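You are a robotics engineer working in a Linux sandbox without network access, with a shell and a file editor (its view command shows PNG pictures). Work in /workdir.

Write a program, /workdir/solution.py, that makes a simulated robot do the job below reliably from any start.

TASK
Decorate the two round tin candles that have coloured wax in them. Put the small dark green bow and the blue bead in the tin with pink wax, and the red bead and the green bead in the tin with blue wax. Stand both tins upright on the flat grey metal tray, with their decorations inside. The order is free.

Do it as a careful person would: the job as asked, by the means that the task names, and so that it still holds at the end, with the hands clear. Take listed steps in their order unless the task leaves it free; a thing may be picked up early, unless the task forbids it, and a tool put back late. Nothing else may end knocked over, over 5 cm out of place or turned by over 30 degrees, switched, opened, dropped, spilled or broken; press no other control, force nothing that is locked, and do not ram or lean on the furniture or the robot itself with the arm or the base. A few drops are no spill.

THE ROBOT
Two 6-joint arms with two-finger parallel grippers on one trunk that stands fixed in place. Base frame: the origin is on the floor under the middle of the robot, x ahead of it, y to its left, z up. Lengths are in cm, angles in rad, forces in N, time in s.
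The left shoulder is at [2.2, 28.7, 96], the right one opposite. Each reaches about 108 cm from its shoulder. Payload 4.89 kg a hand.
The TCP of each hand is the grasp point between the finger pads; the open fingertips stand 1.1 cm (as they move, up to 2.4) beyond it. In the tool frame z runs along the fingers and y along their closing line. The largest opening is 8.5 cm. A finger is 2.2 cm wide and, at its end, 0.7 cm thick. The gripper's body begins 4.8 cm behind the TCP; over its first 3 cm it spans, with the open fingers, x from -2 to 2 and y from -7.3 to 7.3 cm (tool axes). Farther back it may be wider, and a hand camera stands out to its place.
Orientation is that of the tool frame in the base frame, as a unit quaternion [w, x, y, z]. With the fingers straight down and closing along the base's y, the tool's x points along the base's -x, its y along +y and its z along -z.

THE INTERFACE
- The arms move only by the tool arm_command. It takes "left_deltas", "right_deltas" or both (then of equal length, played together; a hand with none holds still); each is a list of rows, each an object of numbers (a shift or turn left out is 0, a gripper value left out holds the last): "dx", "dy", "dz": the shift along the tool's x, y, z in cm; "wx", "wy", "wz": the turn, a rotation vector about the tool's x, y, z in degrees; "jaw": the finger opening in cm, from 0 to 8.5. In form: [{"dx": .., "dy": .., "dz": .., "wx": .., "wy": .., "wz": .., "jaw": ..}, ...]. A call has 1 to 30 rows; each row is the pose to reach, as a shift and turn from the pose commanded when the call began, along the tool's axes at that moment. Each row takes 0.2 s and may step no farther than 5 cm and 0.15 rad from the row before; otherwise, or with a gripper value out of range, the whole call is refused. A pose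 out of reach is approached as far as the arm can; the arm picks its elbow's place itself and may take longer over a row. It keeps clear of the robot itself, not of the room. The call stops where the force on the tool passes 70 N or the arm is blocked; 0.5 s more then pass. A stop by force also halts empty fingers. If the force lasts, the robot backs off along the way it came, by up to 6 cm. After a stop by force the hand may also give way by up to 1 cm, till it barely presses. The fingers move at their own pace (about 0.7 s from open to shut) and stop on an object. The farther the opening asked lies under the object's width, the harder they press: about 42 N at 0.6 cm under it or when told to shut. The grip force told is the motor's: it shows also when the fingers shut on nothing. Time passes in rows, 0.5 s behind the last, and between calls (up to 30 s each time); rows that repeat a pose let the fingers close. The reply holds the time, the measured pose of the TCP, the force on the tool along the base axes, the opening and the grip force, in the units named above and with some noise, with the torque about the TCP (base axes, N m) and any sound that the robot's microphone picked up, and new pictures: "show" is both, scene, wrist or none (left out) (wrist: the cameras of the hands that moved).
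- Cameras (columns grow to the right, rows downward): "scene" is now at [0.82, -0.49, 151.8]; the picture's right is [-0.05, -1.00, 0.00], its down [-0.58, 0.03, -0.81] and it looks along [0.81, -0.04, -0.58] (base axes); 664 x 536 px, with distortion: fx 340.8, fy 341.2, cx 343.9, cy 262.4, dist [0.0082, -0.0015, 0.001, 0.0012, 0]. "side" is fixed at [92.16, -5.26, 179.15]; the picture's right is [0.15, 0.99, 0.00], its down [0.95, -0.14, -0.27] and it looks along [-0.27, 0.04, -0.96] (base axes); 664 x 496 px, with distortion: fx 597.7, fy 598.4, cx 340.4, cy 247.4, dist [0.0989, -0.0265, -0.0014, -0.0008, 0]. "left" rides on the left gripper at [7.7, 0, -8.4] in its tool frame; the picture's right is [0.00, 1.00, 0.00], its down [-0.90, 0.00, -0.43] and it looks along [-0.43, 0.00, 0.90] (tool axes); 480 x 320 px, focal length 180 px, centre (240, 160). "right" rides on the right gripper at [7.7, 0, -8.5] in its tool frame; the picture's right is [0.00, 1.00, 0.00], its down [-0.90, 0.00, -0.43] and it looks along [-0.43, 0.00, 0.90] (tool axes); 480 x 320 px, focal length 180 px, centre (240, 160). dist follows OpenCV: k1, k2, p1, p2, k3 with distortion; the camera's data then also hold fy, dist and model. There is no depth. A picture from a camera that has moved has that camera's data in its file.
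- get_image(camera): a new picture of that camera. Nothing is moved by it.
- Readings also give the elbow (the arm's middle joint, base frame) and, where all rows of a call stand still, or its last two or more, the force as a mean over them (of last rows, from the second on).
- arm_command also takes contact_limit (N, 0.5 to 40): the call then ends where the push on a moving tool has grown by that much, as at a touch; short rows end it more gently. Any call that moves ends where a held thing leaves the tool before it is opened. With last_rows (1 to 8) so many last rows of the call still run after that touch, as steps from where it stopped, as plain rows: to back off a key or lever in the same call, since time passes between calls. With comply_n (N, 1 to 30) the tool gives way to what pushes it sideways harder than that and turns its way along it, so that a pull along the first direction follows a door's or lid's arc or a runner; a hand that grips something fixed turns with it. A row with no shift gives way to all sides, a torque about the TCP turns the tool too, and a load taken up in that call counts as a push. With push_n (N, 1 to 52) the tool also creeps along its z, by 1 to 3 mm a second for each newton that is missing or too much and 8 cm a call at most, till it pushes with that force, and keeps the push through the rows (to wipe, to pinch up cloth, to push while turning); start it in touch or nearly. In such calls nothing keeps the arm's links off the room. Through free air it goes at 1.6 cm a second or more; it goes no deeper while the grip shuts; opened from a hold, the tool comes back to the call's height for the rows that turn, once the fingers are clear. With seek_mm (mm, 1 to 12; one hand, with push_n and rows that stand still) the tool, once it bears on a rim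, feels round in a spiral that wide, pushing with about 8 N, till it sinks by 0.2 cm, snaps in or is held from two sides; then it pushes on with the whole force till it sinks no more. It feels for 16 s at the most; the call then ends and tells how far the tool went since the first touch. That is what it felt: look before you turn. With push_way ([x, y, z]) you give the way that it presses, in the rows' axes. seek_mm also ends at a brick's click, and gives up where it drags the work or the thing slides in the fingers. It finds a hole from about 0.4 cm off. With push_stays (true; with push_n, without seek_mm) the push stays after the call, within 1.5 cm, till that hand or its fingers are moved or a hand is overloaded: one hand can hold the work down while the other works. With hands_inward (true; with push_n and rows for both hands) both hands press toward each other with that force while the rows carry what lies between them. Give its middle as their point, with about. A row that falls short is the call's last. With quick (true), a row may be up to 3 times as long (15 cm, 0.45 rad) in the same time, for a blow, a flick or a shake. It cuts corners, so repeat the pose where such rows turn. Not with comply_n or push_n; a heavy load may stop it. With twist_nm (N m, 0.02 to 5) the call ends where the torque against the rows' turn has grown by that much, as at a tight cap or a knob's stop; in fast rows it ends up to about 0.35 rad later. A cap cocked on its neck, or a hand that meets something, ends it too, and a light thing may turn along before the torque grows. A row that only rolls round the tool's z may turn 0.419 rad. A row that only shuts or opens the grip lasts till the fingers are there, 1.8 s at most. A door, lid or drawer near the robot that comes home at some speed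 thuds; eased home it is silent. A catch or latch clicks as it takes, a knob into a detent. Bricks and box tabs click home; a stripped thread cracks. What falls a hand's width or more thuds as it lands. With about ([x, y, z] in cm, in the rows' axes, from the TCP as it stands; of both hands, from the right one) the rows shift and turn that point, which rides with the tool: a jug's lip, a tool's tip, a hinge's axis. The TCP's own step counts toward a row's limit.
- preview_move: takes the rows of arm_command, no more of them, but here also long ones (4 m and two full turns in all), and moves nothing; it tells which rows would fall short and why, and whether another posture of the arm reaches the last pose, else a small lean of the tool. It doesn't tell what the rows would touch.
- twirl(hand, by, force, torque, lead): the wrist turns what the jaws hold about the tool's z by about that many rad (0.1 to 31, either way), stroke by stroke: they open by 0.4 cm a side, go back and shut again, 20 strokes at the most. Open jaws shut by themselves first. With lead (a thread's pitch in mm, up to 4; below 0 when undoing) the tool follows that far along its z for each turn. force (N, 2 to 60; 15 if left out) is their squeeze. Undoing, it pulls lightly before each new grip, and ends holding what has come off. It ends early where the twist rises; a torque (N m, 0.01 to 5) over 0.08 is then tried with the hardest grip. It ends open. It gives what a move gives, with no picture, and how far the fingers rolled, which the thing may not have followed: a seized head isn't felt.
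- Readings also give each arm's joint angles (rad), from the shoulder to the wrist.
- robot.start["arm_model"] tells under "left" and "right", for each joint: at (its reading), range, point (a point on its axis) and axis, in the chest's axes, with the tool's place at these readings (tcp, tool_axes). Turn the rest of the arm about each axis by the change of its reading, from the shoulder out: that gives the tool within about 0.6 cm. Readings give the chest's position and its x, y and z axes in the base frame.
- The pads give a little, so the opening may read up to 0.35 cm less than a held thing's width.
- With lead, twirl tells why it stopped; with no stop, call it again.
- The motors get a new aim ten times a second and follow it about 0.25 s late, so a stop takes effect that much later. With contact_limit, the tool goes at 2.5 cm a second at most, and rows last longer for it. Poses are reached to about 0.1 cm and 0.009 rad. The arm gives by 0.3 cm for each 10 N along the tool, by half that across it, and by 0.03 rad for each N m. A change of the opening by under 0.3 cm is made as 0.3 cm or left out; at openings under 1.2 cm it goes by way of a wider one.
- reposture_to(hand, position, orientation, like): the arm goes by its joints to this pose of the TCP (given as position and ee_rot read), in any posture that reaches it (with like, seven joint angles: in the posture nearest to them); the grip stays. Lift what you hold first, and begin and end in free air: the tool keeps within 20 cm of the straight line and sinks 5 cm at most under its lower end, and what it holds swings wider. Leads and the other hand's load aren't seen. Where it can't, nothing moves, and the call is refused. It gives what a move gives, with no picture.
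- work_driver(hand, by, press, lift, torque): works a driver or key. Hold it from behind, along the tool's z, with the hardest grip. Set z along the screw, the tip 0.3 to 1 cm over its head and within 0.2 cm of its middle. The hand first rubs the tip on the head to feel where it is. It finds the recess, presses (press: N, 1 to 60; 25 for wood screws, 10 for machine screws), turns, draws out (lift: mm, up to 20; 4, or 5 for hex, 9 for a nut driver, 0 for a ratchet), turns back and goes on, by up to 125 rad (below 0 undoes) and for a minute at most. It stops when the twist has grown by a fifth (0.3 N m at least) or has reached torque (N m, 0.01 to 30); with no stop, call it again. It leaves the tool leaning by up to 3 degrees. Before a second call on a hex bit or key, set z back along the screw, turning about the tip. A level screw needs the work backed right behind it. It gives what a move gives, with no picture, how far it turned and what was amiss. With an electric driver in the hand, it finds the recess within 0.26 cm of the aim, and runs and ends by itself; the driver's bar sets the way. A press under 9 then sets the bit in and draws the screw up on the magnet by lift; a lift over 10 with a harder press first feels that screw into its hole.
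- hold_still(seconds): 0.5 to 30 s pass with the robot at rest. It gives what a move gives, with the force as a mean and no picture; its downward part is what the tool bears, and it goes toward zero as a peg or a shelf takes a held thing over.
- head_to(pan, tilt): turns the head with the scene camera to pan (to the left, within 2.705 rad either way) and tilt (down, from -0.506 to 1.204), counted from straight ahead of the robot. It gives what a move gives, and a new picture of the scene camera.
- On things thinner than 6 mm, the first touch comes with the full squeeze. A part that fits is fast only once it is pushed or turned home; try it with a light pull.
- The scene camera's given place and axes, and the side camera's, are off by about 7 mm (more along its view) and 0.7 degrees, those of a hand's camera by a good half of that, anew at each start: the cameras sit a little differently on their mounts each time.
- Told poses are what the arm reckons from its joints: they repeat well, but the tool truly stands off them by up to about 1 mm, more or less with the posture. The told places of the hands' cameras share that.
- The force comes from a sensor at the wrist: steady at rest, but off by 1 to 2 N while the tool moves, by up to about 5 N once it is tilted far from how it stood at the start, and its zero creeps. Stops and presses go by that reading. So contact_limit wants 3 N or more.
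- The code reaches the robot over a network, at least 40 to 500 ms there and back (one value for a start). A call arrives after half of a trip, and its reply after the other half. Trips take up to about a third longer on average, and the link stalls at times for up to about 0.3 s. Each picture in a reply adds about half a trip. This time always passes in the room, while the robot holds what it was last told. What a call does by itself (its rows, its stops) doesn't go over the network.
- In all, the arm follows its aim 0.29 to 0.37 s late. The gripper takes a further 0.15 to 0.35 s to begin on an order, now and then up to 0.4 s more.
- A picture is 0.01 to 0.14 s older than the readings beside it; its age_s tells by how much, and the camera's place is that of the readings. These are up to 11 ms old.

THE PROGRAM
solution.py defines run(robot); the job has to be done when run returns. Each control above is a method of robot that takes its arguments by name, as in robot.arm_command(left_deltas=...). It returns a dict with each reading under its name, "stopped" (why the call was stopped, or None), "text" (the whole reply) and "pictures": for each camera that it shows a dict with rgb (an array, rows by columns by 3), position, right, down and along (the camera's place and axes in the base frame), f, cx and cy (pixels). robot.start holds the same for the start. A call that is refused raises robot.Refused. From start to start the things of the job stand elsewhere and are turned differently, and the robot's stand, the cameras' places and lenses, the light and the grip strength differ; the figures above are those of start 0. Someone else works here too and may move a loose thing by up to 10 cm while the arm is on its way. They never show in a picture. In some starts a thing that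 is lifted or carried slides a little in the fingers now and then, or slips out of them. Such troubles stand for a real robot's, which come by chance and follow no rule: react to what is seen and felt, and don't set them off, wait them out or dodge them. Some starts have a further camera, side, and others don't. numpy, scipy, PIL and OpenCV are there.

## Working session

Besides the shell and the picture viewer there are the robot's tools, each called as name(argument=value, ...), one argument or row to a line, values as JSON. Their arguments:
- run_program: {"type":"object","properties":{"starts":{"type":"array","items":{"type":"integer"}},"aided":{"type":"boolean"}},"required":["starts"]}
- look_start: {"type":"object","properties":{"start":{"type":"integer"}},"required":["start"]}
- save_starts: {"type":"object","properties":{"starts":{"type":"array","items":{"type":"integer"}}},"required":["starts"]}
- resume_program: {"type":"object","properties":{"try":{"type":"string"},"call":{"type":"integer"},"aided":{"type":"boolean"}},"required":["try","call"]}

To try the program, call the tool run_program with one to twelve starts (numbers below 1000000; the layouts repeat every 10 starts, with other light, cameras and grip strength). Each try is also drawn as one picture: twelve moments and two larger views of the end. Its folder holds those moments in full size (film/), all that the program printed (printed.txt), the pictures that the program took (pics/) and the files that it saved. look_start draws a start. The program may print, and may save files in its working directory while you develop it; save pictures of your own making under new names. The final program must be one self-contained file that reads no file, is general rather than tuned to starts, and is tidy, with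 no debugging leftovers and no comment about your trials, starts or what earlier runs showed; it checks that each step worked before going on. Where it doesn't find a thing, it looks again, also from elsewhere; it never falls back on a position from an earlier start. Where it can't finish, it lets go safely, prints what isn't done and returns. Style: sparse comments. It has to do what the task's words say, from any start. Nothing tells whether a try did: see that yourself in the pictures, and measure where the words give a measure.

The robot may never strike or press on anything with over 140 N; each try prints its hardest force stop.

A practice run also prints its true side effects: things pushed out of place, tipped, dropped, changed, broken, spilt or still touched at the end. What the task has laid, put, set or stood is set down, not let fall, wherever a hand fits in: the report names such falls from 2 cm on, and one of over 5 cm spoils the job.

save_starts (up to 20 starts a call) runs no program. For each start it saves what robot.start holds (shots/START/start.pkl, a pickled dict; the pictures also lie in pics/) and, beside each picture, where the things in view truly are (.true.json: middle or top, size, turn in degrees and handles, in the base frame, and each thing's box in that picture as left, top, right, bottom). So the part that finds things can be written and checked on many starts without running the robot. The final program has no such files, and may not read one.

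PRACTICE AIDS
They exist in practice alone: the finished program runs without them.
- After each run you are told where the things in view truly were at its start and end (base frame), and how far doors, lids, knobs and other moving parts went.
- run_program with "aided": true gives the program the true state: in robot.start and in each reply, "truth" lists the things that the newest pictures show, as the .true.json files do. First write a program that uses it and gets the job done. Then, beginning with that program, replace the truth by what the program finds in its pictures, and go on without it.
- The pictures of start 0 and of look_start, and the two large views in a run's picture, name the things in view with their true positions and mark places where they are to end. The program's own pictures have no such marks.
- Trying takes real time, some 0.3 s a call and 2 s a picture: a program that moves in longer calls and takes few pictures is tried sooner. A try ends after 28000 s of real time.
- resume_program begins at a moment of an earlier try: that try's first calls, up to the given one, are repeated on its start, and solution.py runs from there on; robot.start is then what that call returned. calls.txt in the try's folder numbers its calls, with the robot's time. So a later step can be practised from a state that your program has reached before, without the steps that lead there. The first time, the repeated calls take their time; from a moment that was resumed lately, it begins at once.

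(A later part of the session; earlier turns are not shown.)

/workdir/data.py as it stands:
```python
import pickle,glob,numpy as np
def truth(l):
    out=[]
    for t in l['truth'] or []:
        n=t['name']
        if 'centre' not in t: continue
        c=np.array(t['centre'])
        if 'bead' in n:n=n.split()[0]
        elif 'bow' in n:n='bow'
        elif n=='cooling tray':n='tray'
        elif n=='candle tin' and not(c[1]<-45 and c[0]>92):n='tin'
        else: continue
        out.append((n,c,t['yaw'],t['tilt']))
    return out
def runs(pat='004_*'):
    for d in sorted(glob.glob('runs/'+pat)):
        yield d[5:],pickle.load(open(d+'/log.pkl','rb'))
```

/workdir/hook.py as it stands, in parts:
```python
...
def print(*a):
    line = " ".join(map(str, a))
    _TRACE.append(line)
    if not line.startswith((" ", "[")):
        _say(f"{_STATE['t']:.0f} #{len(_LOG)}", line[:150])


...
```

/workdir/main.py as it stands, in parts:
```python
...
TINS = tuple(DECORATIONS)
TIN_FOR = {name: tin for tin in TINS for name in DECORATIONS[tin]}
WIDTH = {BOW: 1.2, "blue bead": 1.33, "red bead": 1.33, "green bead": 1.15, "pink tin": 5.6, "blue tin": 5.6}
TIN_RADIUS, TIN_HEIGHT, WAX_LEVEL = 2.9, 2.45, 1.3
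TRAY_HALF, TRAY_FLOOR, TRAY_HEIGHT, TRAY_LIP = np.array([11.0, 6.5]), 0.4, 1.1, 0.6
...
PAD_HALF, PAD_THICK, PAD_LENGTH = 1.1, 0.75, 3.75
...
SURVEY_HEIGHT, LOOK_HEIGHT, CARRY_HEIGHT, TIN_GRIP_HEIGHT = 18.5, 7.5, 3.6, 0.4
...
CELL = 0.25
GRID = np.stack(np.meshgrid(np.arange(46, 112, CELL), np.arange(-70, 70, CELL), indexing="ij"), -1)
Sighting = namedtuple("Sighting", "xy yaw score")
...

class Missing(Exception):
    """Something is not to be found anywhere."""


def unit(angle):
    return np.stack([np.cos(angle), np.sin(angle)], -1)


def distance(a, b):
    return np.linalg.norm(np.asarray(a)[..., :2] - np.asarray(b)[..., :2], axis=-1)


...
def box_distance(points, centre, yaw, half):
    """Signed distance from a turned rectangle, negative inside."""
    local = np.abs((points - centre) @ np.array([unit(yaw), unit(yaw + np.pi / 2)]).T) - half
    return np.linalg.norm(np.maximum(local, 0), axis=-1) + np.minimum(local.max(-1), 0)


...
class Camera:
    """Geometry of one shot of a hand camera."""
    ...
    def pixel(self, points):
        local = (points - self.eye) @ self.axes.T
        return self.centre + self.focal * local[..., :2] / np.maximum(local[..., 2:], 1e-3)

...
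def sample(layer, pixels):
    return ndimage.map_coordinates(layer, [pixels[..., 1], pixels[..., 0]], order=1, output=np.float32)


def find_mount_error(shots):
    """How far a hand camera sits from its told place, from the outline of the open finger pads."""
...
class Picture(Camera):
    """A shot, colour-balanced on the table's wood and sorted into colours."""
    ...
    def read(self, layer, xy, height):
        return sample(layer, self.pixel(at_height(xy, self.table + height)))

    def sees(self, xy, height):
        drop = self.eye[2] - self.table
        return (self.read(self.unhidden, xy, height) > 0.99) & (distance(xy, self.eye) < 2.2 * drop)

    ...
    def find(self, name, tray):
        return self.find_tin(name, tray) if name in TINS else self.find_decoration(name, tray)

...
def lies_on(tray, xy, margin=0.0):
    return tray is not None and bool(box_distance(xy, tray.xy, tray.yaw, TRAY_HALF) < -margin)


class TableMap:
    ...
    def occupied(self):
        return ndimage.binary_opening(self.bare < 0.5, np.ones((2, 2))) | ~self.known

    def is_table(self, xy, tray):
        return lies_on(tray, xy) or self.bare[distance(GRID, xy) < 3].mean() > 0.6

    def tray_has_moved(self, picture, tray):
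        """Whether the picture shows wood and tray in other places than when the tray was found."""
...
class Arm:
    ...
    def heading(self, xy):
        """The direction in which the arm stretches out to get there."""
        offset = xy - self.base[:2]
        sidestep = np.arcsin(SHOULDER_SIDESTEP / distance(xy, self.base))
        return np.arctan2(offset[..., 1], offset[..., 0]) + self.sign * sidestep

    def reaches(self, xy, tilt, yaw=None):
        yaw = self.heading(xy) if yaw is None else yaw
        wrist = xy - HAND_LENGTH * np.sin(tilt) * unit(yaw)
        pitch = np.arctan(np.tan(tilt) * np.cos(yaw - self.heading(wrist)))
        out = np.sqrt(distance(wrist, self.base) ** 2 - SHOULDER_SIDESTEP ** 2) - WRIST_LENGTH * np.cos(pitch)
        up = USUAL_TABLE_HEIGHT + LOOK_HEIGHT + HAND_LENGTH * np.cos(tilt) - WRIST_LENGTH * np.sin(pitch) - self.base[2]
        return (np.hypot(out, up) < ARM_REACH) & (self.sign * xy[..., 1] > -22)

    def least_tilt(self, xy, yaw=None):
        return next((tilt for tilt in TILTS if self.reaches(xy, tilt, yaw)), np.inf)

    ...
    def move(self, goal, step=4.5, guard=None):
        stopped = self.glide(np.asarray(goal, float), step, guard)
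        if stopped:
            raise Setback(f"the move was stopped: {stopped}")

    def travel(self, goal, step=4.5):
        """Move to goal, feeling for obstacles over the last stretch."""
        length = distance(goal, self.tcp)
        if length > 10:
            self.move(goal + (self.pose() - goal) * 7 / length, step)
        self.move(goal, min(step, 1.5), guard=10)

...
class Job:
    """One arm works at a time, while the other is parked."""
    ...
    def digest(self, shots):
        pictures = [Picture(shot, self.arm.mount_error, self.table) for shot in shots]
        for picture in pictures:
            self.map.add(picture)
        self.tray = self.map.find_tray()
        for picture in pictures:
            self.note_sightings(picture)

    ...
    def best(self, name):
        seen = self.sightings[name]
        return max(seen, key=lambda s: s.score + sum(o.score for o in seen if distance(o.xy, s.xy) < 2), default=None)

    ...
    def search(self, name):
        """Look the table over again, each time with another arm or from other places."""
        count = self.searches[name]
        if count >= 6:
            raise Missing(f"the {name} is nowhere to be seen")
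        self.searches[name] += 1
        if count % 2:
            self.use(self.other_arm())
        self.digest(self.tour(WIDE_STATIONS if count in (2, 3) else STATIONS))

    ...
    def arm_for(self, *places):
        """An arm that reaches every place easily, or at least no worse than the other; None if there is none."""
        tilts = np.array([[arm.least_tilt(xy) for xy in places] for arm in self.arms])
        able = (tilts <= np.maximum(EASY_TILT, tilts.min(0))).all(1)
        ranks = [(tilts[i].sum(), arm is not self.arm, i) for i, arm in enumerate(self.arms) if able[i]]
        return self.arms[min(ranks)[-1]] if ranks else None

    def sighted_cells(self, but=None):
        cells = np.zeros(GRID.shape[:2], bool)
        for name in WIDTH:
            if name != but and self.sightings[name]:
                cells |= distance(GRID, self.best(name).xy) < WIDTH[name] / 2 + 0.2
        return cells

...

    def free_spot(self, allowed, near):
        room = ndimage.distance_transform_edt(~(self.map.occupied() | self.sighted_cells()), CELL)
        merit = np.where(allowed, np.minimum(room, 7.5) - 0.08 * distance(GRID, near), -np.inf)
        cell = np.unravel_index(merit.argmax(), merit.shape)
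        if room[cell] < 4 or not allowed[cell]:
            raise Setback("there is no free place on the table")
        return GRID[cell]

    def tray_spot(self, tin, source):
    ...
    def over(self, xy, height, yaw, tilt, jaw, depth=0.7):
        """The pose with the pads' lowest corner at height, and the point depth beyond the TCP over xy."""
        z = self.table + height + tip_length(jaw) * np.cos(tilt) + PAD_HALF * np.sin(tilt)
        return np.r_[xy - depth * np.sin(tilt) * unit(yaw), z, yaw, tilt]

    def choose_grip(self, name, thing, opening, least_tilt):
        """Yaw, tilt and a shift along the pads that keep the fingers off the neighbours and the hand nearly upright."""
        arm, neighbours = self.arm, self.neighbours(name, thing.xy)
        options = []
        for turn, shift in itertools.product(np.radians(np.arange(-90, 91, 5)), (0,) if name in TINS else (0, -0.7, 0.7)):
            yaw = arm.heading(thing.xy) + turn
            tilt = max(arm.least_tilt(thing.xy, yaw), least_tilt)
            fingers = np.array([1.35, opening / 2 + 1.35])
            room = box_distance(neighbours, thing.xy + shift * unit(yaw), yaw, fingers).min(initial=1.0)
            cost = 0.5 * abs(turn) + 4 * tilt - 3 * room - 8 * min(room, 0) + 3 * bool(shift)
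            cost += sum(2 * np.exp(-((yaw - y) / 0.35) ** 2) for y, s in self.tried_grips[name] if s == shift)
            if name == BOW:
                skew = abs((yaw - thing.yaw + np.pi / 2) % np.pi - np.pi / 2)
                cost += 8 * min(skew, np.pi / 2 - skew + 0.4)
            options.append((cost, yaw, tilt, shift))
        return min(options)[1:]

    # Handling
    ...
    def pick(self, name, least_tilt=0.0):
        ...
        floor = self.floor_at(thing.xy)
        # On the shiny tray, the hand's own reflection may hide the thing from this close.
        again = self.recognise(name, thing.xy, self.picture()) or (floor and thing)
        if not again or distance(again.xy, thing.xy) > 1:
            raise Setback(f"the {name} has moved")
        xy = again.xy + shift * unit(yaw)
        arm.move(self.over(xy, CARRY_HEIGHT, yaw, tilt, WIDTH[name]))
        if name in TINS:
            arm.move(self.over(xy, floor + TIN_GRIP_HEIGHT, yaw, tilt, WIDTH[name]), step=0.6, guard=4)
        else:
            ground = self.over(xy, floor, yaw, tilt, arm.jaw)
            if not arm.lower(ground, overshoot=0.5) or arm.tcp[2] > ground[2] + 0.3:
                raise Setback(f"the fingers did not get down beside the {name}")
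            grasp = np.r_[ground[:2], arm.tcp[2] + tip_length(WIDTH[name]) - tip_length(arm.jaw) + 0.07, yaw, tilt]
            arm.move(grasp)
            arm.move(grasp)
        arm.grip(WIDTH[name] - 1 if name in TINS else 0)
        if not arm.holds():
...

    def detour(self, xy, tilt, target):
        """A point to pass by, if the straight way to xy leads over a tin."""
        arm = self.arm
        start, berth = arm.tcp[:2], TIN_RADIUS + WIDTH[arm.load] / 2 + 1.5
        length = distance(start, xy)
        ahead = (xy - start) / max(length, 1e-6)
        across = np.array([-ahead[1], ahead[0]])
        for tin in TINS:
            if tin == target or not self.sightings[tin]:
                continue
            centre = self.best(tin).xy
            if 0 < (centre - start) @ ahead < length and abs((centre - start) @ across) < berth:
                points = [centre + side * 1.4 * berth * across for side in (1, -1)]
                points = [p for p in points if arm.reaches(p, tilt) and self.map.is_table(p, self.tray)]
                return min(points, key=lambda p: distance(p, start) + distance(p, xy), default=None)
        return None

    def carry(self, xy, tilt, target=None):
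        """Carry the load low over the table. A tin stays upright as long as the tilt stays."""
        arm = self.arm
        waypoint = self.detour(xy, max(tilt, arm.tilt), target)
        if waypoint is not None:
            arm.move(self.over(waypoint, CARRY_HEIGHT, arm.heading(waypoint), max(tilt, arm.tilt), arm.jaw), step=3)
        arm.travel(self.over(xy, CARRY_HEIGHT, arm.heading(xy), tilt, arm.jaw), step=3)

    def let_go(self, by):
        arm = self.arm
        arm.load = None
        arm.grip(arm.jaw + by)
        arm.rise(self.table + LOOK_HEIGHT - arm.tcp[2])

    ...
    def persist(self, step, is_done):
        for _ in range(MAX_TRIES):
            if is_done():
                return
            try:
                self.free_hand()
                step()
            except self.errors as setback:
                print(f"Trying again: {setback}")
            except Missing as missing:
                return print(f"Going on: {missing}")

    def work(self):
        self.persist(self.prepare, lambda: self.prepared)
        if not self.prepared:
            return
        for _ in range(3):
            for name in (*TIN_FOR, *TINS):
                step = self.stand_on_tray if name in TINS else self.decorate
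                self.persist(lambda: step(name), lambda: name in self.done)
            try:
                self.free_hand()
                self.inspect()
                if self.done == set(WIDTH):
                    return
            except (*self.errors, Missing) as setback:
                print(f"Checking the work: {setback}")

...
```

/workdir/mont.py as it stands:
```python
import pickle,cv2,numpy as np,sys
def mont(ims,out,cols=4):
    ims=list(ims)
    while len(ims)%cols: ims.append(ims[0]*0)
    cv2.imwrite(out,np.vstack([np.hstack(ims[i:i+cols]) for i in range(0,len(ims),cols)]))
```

```bash
cd /workdir; cat runs/030_start207/trace.txt | cut -c1-200 | head -120; python3 - <<'E'
import pickle
from data import truth
for s in (207,211,212):
    L=pickle.load(open(f'runs/030_start{s}/log.pkl','rb'))
    last=None
    for i,l in enumerate(L):
        for t in truth(l):
            if t[0]=='tray':
                k=(tuple(t[1]),t[2])
                if k!=last: print(s,i,round(l['t']),l['tag'],k,t[3])
                last=k
E
```

```text
[6 #0] left tour 
      21.7 [66.0, 11.12, 93.61] jaw 3.2 3.2 F [0.2, 0.0, -0.3]  
      32.3 [70.95, 1.04, 77.21] jaw None 3.2 F [0.4, 0.3, 1.2] stopped in row 4 (left hand): the force on the tool changed by as much 
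[44 #4] right tour 
[61 #8] left pick bow
      72.2 [69.0, 27.19, 82.66] jaw 3.4000000000000004 3.39 F [-0.8, 0.2, 0.0]  
      81.4 [68.76, 27.22, 77.23] jaw None 3.39 F [-0.2, 0.6, 0.2] stopped in row 12 (left hand): the force on the tool changed by as muc 
      85.4 [68.84, 27.23, 77.39] jaw 0.0 1.28 F [-0.2, -0.4, -0.6]  
      89.5 [89.25, 20.6, 80.96] jaw None 0.0 F [0.0, -0.5, -0.4] stopped in row 8 (left hand): the held thing left the tool; the comman 
[91 #10] left pick bow
[98 #12] left pick bow
      105.7 [85.61, 28.04, 82.51] jaw 3.4000000000000004 3.44 F [-0.4, -0.6, -0.1]  
      116.4 [85.49, 28.21, 77.21] jaw None 3.44 F [-0.4, 0.7, 0.9] stopped in row 13 (left hand): the force on the tool changed by as muc 
      120.5 [85.57, 28.19, 77.36] jaw 0.0 1.25 F [-0.9, 0.2, -0.4]  
      130.2 [91.85, 10.42, 78.82] jaw 1.85 1.84 F [-0.3, 0.2, 0.2]  
[138 #16] left pick bow
      143.6 [91.92, 10.07, 82.58] jaw 3.4000000000000004 3.39 F [-0.2, 0.2, -0.5]  
      151.9 [91.86, 10.04, 77.63] jaw None 3.39 F [-0.1, 0.1, 0.6] stopped in row 13 (left hand): the force on the tool changed by as muc 
      160.2 [91.86, 10.15, 77.77] jaw 0.0 1.57 F [-0.4, 0.6, -0.3]  
      168.7 [81.59, 10.19, 78.65] jaw 2.17 2.16 F [-0.6, -0.2, 0.2]  
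[180 #21] left pick bow
      189.7 [81.74, 10.59, 82.48] jaw 3.4000000000000004 3.36 F [-0.4, 0.5, 0.0]  
      200.4 [81.73, 10.71, 77.57] jaw None 3.36 F [-0.5, 0.2, 0.5] stopped in row 14 (left hand): the force on the tool changed by as muc 
      208.7 [81.68, 10.75, 77.73] jaw 0.0 1.57 F [-0.8, 0.1, -1.0]  
      219.4 [92.44, 19.91, 79.29] jaw 2.17 2.16 F [-0.5, 0.0, 1.6]  
[228 #25] left pick bow
      233.3 [92.07, 20.26, 82.46] jaw 3.4000000000000004 3.36 F [-0.4, 0.5, -0.1]  
      238.3 [92.17, 20.25, 79.23] jaw None 3.36 F [-0.8, 0.5, 2.0] stopped in row 7 (left hand): the force on the tool changed by as much 
[240 #27] left pick bow
      246.7 [92.07, 20.29, 82.49] jaw 3.4000000000000004 3.44 F [-0.3, 0.6, -0.4]  
      251.9 [92.2, 20.31, 79.2] jaw None 3.44 F [-1.3, 0.1, 3.1] stopped in row 7 (left hand): the force on the tool changed by as much 
[254 #29] left pick bow
      260.5 [92.07, 20.36, 82.49] jaw 3.4000000000000004 3.36 F [-0.5, 0.2, 0.0]  
      265.7 [92.82, 20.44, 79.24] jaw None 3.36 F [-0.4, 0.1, 2.4] stopped in row 7 (left hand): the force on the tool changed by as much 
[268 #31] left pick bow
      274.3 [92.16, 20.27, 82.52] jaw 3.4000000000000004 3.44 F [-0.5, 0.8, -0.3]  
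      281.6 [92.06, 20.25, 78.51] jaw None 3.44 F [-1.6, 0.1, 2.8] stopped in row 7 (left hand): the force on the tool changed by as much 
[284 #33] left pick blue bead
      295.3 [80.46, -15.4, 82.55] jaw 3.0300000000000002 3.04 F [0.2, 0.2, -0.8]  
      303.6 [80.51, -15.23, 77.36] jaw None 3.04 F [0.6, 0.6, 1.3] stopped in row 12 (left hand): the force on the tool changed by as muc 
      307.5 [80.44, -15.23, 77.58] jaw 0.0 1.36 F [0.2, 0.3, -0.7]  
      316.2 [90.17, 14.9, 78.7] jaw 1.9100000000000001 1.95 F [-1.2, 1.3, 0.2]  
[326 #37] left pick blue bead
      330.6 [92.24, 13.39, 82.54] jaw 3.0300000000000002 3.07 F [-0.3, 0.7, -0.1]  
[342 #39] left pick blue bead
      348.0 [92.26, 13.38, 82.5] jaw 3.0300000000000002 3.01 F [-0.7, 0.5, -0.7]  
[359 #41] left pick blue bead
      365.6 [92.13, 13.4, 82.53] jaw 3.0300000000000002 3.04 F [-0.8, 1.5, -0.5]  
[377 #43] left pick blue bead
      383.0 [92.27, 13.34, 82.54] jaw 3.0300000000000002 3.01 F [-0.9, 0.4, -0.4]  
[394 #45] left pick blue bead
      400.3 [92.21, 13.38, 82.49] jaw 3.0300000000000002 3.04 F [-1.1, 0.4, -0.2]  
      409.1 [92.2, 13.42, 77.29] jaw None 3.04 F [-0.3, 0.2, 0.3] stopped in row 16 (left hand): the force on the tool changed by as muc 
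      413.2 [92.14, 13.46, 77.42] jaw 0.0 1.36 F [-0.2, 0.7, -0.7]  
      420.9 [77.39, 10.0, 78.64] jaw 1.96 1.95 F [-1.2, 0.8, 0.0]  
[432 #50] left pick blue bead
      440.4 [76.17, 10.5, 82.52] jaw 3.0300000000000002 3.01 F [-0.3, 1.0, 0.2]  
[454 #52] left pick blue bead
      462.8 [76.29, 10.49, 82.52] jaw 3.0300000000000002 3.04 F [0.0, 0.8, -0.6]  
      474.6 [76.22, 11.21, 77.22] jaw None 3.04 F [-0.5, 0.7, 0.8] stopped in row 16 (left hand): the force on the tool changed by as muc 
      478.6 [76.21, 11.19, 77.38] jaw 0.0 1.36 F [-0.8, 0.8, 0.1]  
[486 #54] left set_down [73.75  3.  ]
      491.9 [73.75, 3.0, 77.38] jaw None 1.36 F [-0.1, 0.2, -0.1] stopped in row 13 (left hand): the force on the tool changed by as muc 
      494.7 [73.73, 2.94, 77.36] jaw 2.16 2.24 F [-1.0, 0.6, -0.4]  
[497 #54] left pick red bead
      507.7 [75.6, -19.7, 82.52] jaw 3.0300000000000002 3.01 F [-0.1, 1.1, -0.6]  
      516.0 [75.58, -19.89, 77.34] jaw None 3.01 F [0.5, -0.1, 0.5] stopped in row 12 (left hand): the force on the tool changed by as muc 
      520.0 [75.66, -19.86, 77.57] jaw 0.0 1.41 F [-0.2, 1.2, -0.3]  
      528.5 [78.45, 11.95, 78.7] jaw 2.01 2.0 F [-0.3, 0.9, 0.9]  
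[538 #58] left pick red bead
      543.3 [77.11, 13.73, 82.54] jaw 3.0300000000000002 3.07 F [-0.4, 0.3, 0.1]  
      548.2 [77.11, 13.7, 78.78] jaw None 3.07 F [-1.5, 0.6, 1.4] stopped in row 7 (left hand): the force on the tool changed by as much 
[550 #60] left pick red bead
      555.8 [77.11, 13.68, 82.5] jaw 3.0300000000000002 3.01 F [-0.4, 0.2, -0.8]  
      562.0 [77.09, 13.73, 78.8] jaw None 3.01 F [-0.8, 1.2, 1.5] stopped in row 7 (left hand): the force on the tool changed by as much 
[564 #62] left pick red bead
      571.1 [77.11, 13.7, 82.49] jaw 3.0300000000000002 3.04 F [-0.6, 0.3, -0.8]  
      579.9 [77.12, 13.69, 77.91] jaw None 3.04 F [-0.7, 0.8, 1.6] stopped in row 10 (left hand): the force on the tool changed by as muc 
      584.2 [77.05, 13.67, 78.14] jaw 0.0 0.29 F [-0.4, 0.6, 2.9]  
      586.0 [77.07, 13.67, 78.03] jaw 3.0300000000000002 3.01 F [-0.3, 0.9, -0.3]  
[588 #64] left pick red bead
[596 #66] left pick red bead
      601.8 [79.16, 9.77, 82.67] jaw 3.0300000000000002 3.07 F [-0.1, 1.0, -0.2]  
207 0 9 survey ((np.float64(83.0), np.float64(15.0), np.float64(75.6)), -90.0) 0
207 18 176 extra ((np.float64(82.3), np.float64(20.7), np.float64(75.6)), -151.0) 0
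207 23 226 extra ((np.float64(82.9), np.float64(23.2), np.float64(76.6)), -72.0) 5
207 33 293 pick blue bead ((np.float64(83.0), np.float64(23.2), np.float64(76.6)), -73.0) 5
207 64 593 pick red bead ((np.float64(81.7), np.float64(23.4), np.float64(76.5)), -61.0) 5
211 0 10 survey ((np.float64(71.2), np.float64(32.9), np.float64(75.6)), 168.0) 0
211 15 150 extra ((np.float64(71.2), np.float64(32.8), np.float64(75.6)), 169.0) 0
211 48 478 pick red bead ((np.float64(69.0), np.float64(52.6), np.float64(75.6)), 106.0) 0
212 0 9 survey ((np.float64(70.6), np.float64(22.0), np.float64(75.6)), 125.0) 0
```

```bash
cd /workdir; cat > evt.py <<'E'
import sys,importlib,pickle,glob,numpy as np
from data import truth
M=importlib.import_module(sys.argv[1])
from collections import Counter
C=Counter();bad=[]
for d in sorted(glob.glob('runs/030_*'))+['runs/023_start207']:
    L=pickle.load(open(d+'/log.pkl','rb'))
    if len(L)<10: continue
    err={h:M.find_mount_error([l['shot'] for l in L[:8] if l['hand']==h]) for h in('left','right')}
    for i,l in enumerate(L):
        T=truth(l);tr=[t for t in T if t[0]=='tray']
        if not tr or tr[0][3]>1: continue
        tray=M.Sighting(tr[0][1][:2],np.radians(tr[0][2]+90),1)
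        P=None
        for n,c,yaw,tilt in T:
            name='bow' if n=='bow' else n+' bead'
            if name not in M.TIN_FOR or not M.lies_on(tray,c[:2]) or c[2]>76.3 or name==l['shot']['load']: continue
            P=P or M.Picture(l['shot'],err[l['hand']],75.05)
            if not P.sees(c[None,:2],.6)[0] or M.distance(c,P.tcp)>(15 if P.tcp[2]>90 else 5): continue
            f=P.find(name,tray)
            kind='survey' if P.tcp[2]>90 else 'look' if l['shot']['jaw']>8 else 'hover'
            e=M.distance(f.xy,c) if f else None
            r='miss' if f is None else 'ok' if e<.35 else 'off' if e<2 else 'false'
            C[name,kind,r]+=1
            if r!='ok' and kind!='hover': bad.append((d[5:],i,name,kind,r,e and round(e,2),round(M.box_distance(c[:2],tray.xy,tray.yaw,M.TRAY_HALF),1)))
for k in sorted(C):print(k,C[k])
for b in bad:print(*b)
E
python3 evt.py main
```

```text
Traceback (most recent call last):
  File "/workdir/evt.py", line 7, in <module>
    L=pickle.load(open(d+'/log.pkl','rb'))
                  ~~~~^^^^^^^^^^^^^^^^^^^
FileNotFoundError: [Errno 2] No such file or directory: 'runs/023_start207/log.pkl'
```

```bash
cd /workdir; sed -i "s/+\['runs\/023_start207'\]//" evt.py; python3 evt.py main; ls runs/*/log.pkl | wc -l; du -sh runs
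```

```text
('blue bead', 'hover', 'miss') 3
('blue bead', 'hover', 'ok') 5
('blue bead', 'look', 'miss') 5
('blue bead', 'look', 'ok') 15
('blue bead', 'survey', 'miss') 1
('blue bead', 'survey', 'ok') 2
('bow', 'hover', 'false') 3
('bow', 'hover', 'miss') 24
('bow', 'hover', 'off') 1
('bow', 'hover', 'ok') 3
('bow', 'look', 'false') 1
('bow', 'look', 'miss') 37
('bow', 'look', 'ok') 7
('bow', 'survey', 'miss') 6
('bow', 'survey', 'ok') 2
('green bead', 'hover', 'miss') 5
('green bead', 'hover', 'ok') 2
('green bead', 'look', 'miss') 4
('green bead', 'look', 'ok') 7
('green bead', 'survey', 'ok') 1
('red bead', 'hover', 'ok') 2
('red bead', 'look', 'ok') 2
030_start207 14 bow look miss None -1.6
030_start207 16 bow look miss None -1.6
030_start207 18 bow look miss None -1.1
030_start207 19 bow look miss None -1.1
030_start207 20 bow survey miss None -1.1
030_start207 21 bow look miss None -1.1
030_start211 19 bow look miss None -1.6
030_start211 20 bow look miss None -1.6
030_start211 21 bow look miss None -1.6
030_start211 23 bow look miss None -1.6
030_start211 25 bow look miss None -1.6
030_start211 27 bow look miss None -1.6
030_start211 29 bow look miss None -1.6
030_start211 31 bow look miss None -1.6
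030_start211 39 blue bead look miss None -1.0
030_start211 40 blue bead look miss None -1.0
030_start211 41 blue bead survey miss None -1.0
030_start211 42 blue bead look miss None -1.0
030_start211 44 blue bead look miss None -1.0
030_start211 46 blue bead look miss None -1.0
030_start211 72 bow survey miss None -1.1
030_start211 73 bow look miss None -1.1
030_start212 10 bow look miss None -1.4
030_start212 11 bow look miss None -1.4
030_start212 12 bow survey miss None -1.4
030_start212 13 bow look miss None -1.4
030_start212 15 bow look miss None -1.4
030_start212 17 bow look miss None -1.4
030_start212 19 bow look miss None -1.4
030_start212 21 bow look miss None -1.4
030_start212 23 bow look miss None -1.4
030_start212 25 bow look miss None -1.4
030_start212 27 bow look miss None -1.4
030_start212 37 bow survey miss None -1.4
030_start212 53 green bead look miss None -0.9
030_start212 54 bow survey miss None -1.4
030_start215 10 bow look miss None -1.6
030_start215 11 bow look false 16.61 -1.6
030_start215 13 bow look miss None -1.6
030_start215 15 bow look miss None -1.6
030_start215 17 bow look miss None -1.6
030_start215 19 bow look miss None -1.6
030_start215 21 bow look miss None -1.6
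030_start215 23 bow look miss None -1.6
030_start215 25 bow look miss None -1.6
030_start215 27 bow look miss None -1.6
030_start215 37 bow survey miss None -1.6
030_start215 48 bow look miss None -1.1
030_start215 48 green bead look miss None -1.0
030_start215 50 bow look miss None -1.1
030_start215 50 green bead look miss None -1.0
030_start215 52 bow look miss None -1.1
030_start215 52 green bead look miss None -1.0
030_start215 54 bow look miss None -1.1
38
756M	runs
```

```bash
cd /workdir; python3 - <<'E'
import pickle,cv2,numpy as np
from mont import mont
from data import truth
import main as M
ims=[]
for s,idx in ((207,(14,18,19,20)),(211,(19,20,39,40)),(212,(10,11,12,53)),(215,(10,11,37,48))):
    L=pickle.load(open(f'runs/030_start{s}/log.pkl','rb'))
    err=M.find_mount_error([l['shot'] for l in L[:4]])
    for i in idx:
        l=L[i];T=truth(l);tr=[t for t in T if t[0]=='tray'][0]
        tray=M.Sighting(tr[1][:2],np.radians(tr[2]+90),1)
        c=min([t[1] for t in T if t[0] in('bow','blue','green') and M.lies_on(tray,t[1][:2])],key=lambda c:M.distance(c,l['shot']['tcp']))
        u,v=M.Camera(l['shot'],err).pixel(c).astype(int)
        im=cv2.copyMakeBorder(l['shot']['rgb'][...,::-1].copy(),60,60,60,60,0)[v+20:v+100,u:u+120]
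        im=cv2.resize(im,(360,240),interpolation=cv2.INTER_CUBIC);cv2.putText(im,f"{s} {i}",(4,16),0,.55,(0,0,255),2);ims.append(im)
mont(ims,'v/a.png',4)
E
```

```text
(no output)
```

View /workdir/v/a.png

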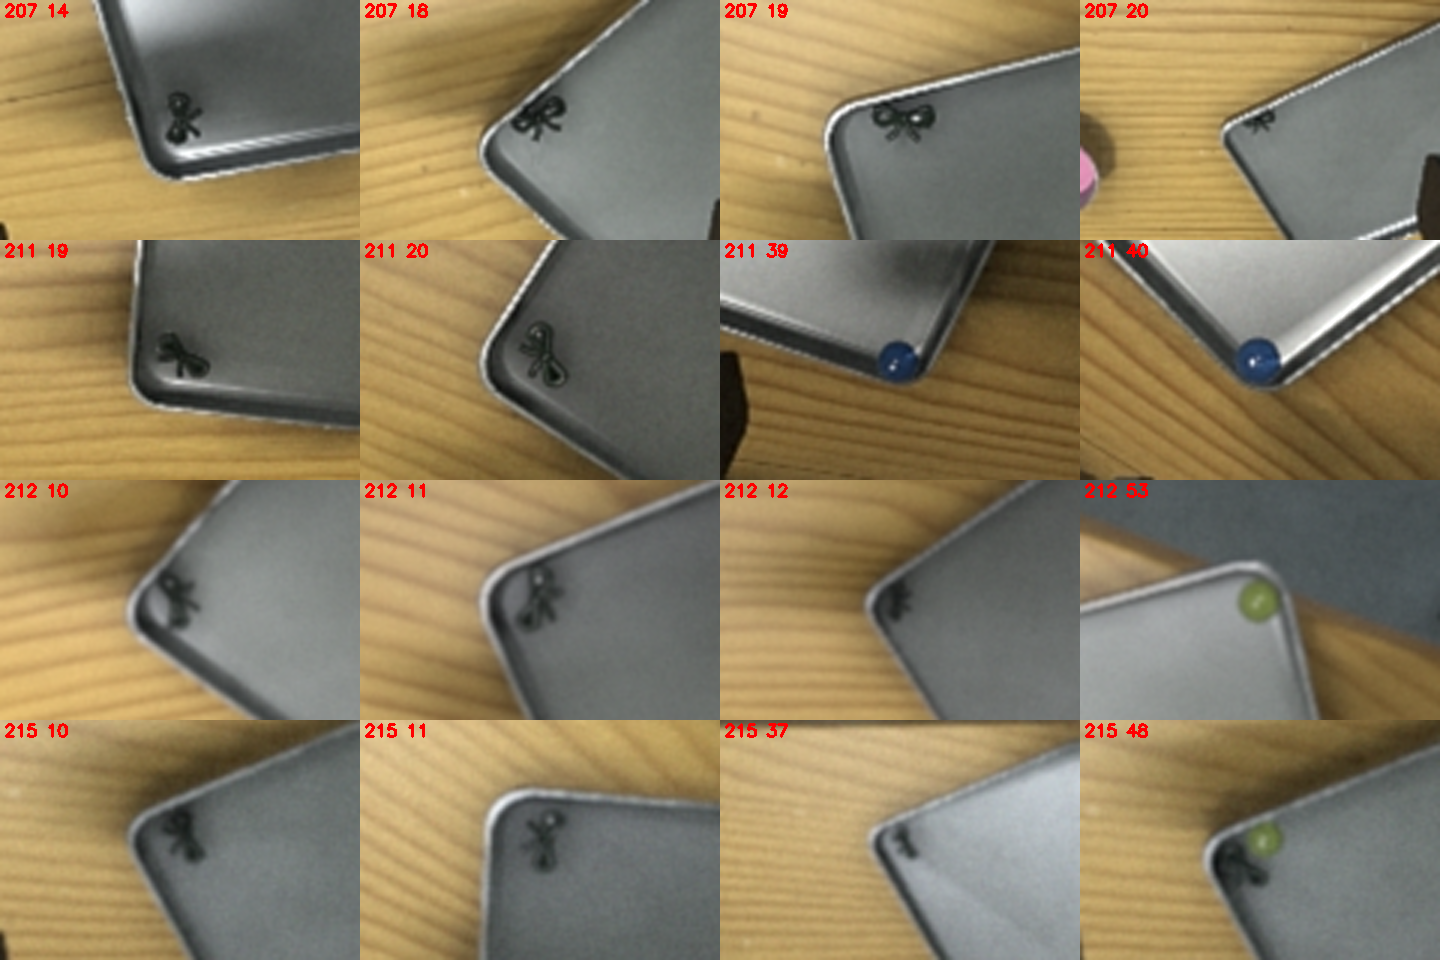

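```bash
cd /workdir; ls runs | tr '\n' ' '; echo; grep -il "left the tool\|slipped" runs/*/printed.txt runs/*/trace.txt runs/*/calls.txt 2>/dev/null; echo; grep -h -o "Trying again.*" runs/0[0-2]*/printed.txt | sort | uniq -c | sort -rn | head -20; grep -l "Trying again" runs/0[0-2]*/printed.txt | tr '\n' ' '
```

```text
002_start0 003_start0 003_start1 004_start12 004_start16 004_start17 004_start19 004_start2 004_start3 004_start4 004_start5 004_start6 004_start7 004_start8 004_start9 005_start0 005_start6 006_start0 007_start0 008_start0 009_start0 010_start0 011_start0 012_start101 012_start102 012_start103 012_start104 012_start105 012_start107 012_start108 012_start109 013_start107 014_start107 015_start107 016_start107 017_start107 018_start107 019_start107 020_start107 021_start107 022_start107 023_start200 023_start201 023_start202 023_start203 023_start204 023_start205 023_start206 023_start207 023_start208 023_start209 024_start206 025_start206 026_start107 027_start206 028_start206 029_start202 030_start207 030_start211 030_start212 030_start215 030_start219 
runs/023_start207/printed.txt
runs/030_start207/printed.txt
runs/023_start207/trace.txt
runs/030_start207/trace.txt
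runs/030_start211/trace.txt
runs/030_start212/trace.txt

     29 Trying again: the fingers did not get down beside the bow
     24 Trying again: the bow has moved
     10 Trying again: the bow is not where it was expected
      3 Trying again: the bow lies outside its tin
      1 Trying again: the bow slipped out of the fingers
runs/005_start0/printed.txt runs/012_start107/printed.txt runs/023_start202/printed.txt runs/023_start207/printed.txt 
```

```bash
cd /workdir; python3 - <<'E'
import pickle,glob,numpy as np
from data import truth
# things that moved while not held and away from the hand
for f in sorted(glob.glob('runs/*/log.pkl')):
    try:L=pickle.load(open(f,'rb'))
    except Exception as e: continue
    last={};ev=[]
    for i,l in enumerate(L):
        for t in l['truth'] or []:
            if 'centre' not in t: continue
            n=t['name'];c=np.array(t['centre'])
            if n=='candle tin': continue
            if n in last and np.linalg.norm(c-last[n])>2 and c[2]<75.8 and last[n][2]<75.8: ev.append((n,round(l['t']),last[n][:2].tolist(),c[:2].tolist()))
            last[n]=c
    if ev: print(f[5:-8],ev[:3])
E
```

```text
012_start109 [('green resin bow', 266, [86.9, -12.8], [75.1, -4.7])]
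023_start209 [('green resin bow', 294, [87.7, -11.4], [77.2, -3.1])]
030_start207 [('green resin bow', 95, [68.8, 27.2], [85.5, 28.2]), ('green resin bow', 135, [85.5, 28.2], [91.9, 10.1]), ('green resin bow', 176, [91.9, 10.1], [81.7, 10.7])]
030_start211 [('green resin bow', 108, [89.9, 16.2], [64.7, 26.0]), ('green resin bow', 150, [64.7, 26.0], [72.0, 34.7]), ('green resin bow', 188, [72.0, 34.7], [74.1, 22.7])]
030_start212 [('green resin bow', 95, [87.8, 0.3], [65.5, 12.6])]
030_start215 [('green resin bow', 116, [81.3, -7.7], [70.5, 26.7])]
030_start219 [('cooling tray', 46, [70.2, 29.1], [73.6, 36.0])]
```

```bash
cd /workdir; cp main.py main_v3.py; python3 - <<'E'
s=open('main.py').read()
def rep(a,b,n=1):
    global s
    assert s.count(a)==n,(a,s.count(a))
    s=s.replace(a,b)
rep('''class Missing(Exception):
    """Something is not to be found anywhere."""''','''class DeadEnd(Exception):
    """A step cannot be done, however often it is tried."""''')
rep('raise Missing(','raise DeadEnd(')
rep('''            except Missing as missing:
                return print(f"Going on: {missing}")''','''            except DeadEnd as reason:
                return print(f"Going on: {reason}")''')
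rep('(*self.errors, Missing)','(*self.errors, DeadEnd)')
rep('''    def free_spot(self, allowed, near):
        room = ndimage.distance_transform_edt(~(self.map.occupied() | self.sighted_cells()), CELL)
''','''    def clearance(self):
        return ndimage.distance_transform_edt(~(self.map.occupied() | self.sighted_cells()), CELL)

    def free_spot(self, allowed, near):
        room = self.clearance()
''')
rep('''    def is_table(self, xy, tray):
        return lies_on(tray, xy) or self.bare[distance(GRID, xy) < 3].mean() > 0.6

''','')
a=s.index('    def detour(');b=s.index('    def let_go(')
s=s[:a]+'''    def detour(self, xy, tilt, target):
        """A point to pass by on the way to xy, if the straight way leads over other things."""
        arm, berth = self.arm, WIDTH[self.arm.load] / 2 + 2
        clear = self.clearance() > berth
        risk = 4.0 * (~clear & (distance(GRID, xy) > 8))
        for tin in TINS:
            if tin != target and self.sightings[tin]:
                risk += 20 * (distance(GRID, self.best(tin).xy) < TIN_RADIUS + berth)
        points = np.vstack([xy, GRID[clear & arm.reaches(GRID, tilt)][::7]])
        cost = 10.0 * (distance(points, xy) > 0)
        for end in (arm.tcp[:2], xy):
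            cells = (np.linspace(end, points, 60) - GRID[0, 0]) / CELL
            cost += distance(end, points) * (1 + sample(risk.T, cells).mean(0))
        return points[cost.argmin()] if cost.argmin() else None

    def carry(self, xy, tilt, target=None):
        """Carry the load slowly and low over bare table. A tin stays upright as long as the tilt stays."""
        arm = self.arm
        waypoint = self.detour(xy, max(tilt, arm.tilt), target)
        if waypoint is not None:
            arm.travel(self.over(waypoint, CARRY_HEIGHT, arm.heading(waypoint), max(tilt, arm.tilt), arm.jaw), step=2)
        arm.travel(self.over(xy, CARRY_HEIGHT, arm.heading(xy), tilt, arm.jaw), step=2)

'''+s[b:]
rep('''    def choose_grip(self, name, thing, opening, least_tilt):''','''    def spans_lip(self, xy, yaw, opening, shift=0.0):
        """Whether the tray's lip would come between a finger and the thing at xy."""
        if not self.tray:
            return False
        fingers = xy + shift * unit(yaw) + np.outer((1, -1), unit(yaw + np.pi / 2)) * (opening + PAD_THICK) / 2
        edge = box_distance(fingers, self.tray.xy, self.tray.yaw, TRAY_HALF)
        return edge.max() > -0.45 if lies_on(self.tray, xy) else edge.min() < 0.15

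    def choose_grip(self, name, thing, opening, least_tilt):''')
rep('''            yaw = arm.heading(thing.xy) + turn
            tilt = max(''','''            yaw = arm.heading(thing.xy) + turn
            if name not in TINS and self.spans_lip(thing.xy, yaw, opening, shift):
                continue
            tilt = max(''')
rep('''        return min(options)[1:]
''','''        if not options:
            raise DeadEnd(f"there is no room for the fingers beside the {name}")
        return min(options)[1:]
''')
rep('''            arm.move(self.over(xy, floor + TIN_GRIP_HEIGHT, yaw, tilt, WIDTH[name]), step=0.6, guard=4)
''','''            height = TRAY_HEIGHT + 0.25 if self.spans_lip(xy, yaw, opening) else floor + TIN_GRIP_HEIGHT
            arm.move(self.over(xy, height, yaw, tilt, WIDTH[name]), step=0.6, guard=4)
''')
open('main.py','w').write(s)
E
cat > tdet.py <<'E'
import sys,pickle,glob,numpy as np,cv2,time,types
import main as M
from mont import mont
ims=[]
st=pickle.load(open(sorted(glob.glob('shots/*/start.pkl'))[0],'rb'))
class R: start=st; Refused=ValueError
for d in sorted(glob.glob('runs/023_*/log.pkl'))[:9]:
    L=pickle.load(open(d,'rb'));J=M.Job(R)
    for a,sl in zip(J.arms,(L[:4],L[4:8])):
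        J.arm=a;sh=[l['shot'] for l in sl];a.mount_error=M.find_mount_error(sh);J.digest(sh)
    im=cv2.cvtColor((~J.map.occupied()).astype(np.uint8)*200+30,cv2.COLOR_GRAY2BGR)
    px=lambda p:tuple(int(v) for v in ((np.asarray(p)-M.GRID[0,0])/M.CELL)[::-1])
    for n in (*M.TIN_FOR,*M.TINS):
        if not J.sightings[n]: continue
        src=J.best(n).xy;tin=M.TIN_FOR.get(n)
        goal=J.best(tin).xy if tin else J.tray_spot(n,src)
        arm=J.arm_for(src,goal)
        if not arm: continue
        J.arm=arm;arm.load=n;arm.tcp=np.r_[src,80];keep=J.sightings[n];J.sightings[n]=[]
        if tin: goal=goal+3*M.unit(arm.heading(goal))
        t=time.time();w=J.detour(goal,max(arm.least_tilt(src),arm.least_tilt(goal)),tin);t=time.time()-t
        J.sightings[n]=keep;arm.load=None
        pts=[src]+([w] if w is not None else [])+[goal]
        for p,q in zip(pts,pts[1:]):cv2.line(im,px(p),px(q),(0,0,255) if tin else (255,0,0),1)
    ims.append(cv2.resize(im[20:240,60:500],None,fx=1.1,fy=1.1))
print(t);mont(ims,'v/a.png',3)
E
python3 tdet.py
```

```text
0.05253243446350098
```

View /workdir/v/a.png

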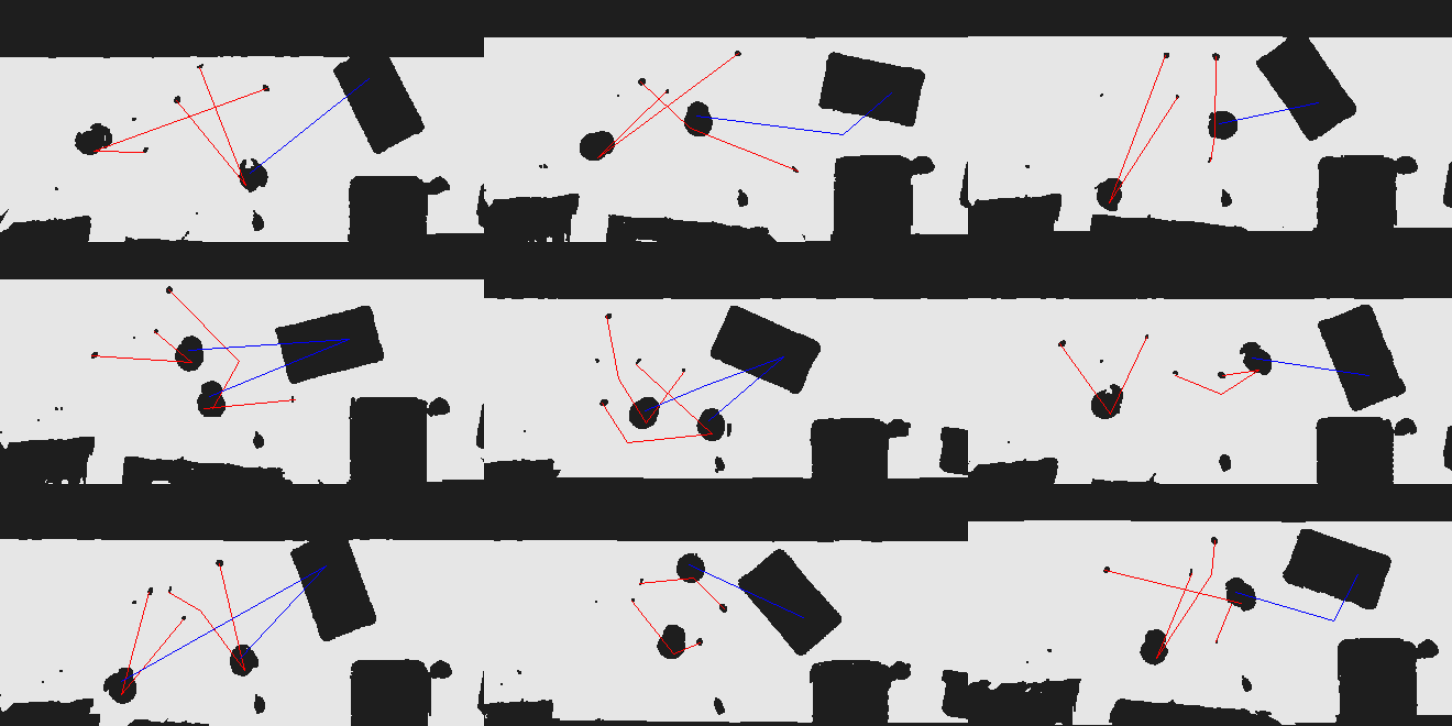

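```bash
cd /workdir; cat main.py hook.py > solution.py; python3 -m pyflakes main.py 2>&1 | head
```

```text
python3.13: No module named pyflakes
```

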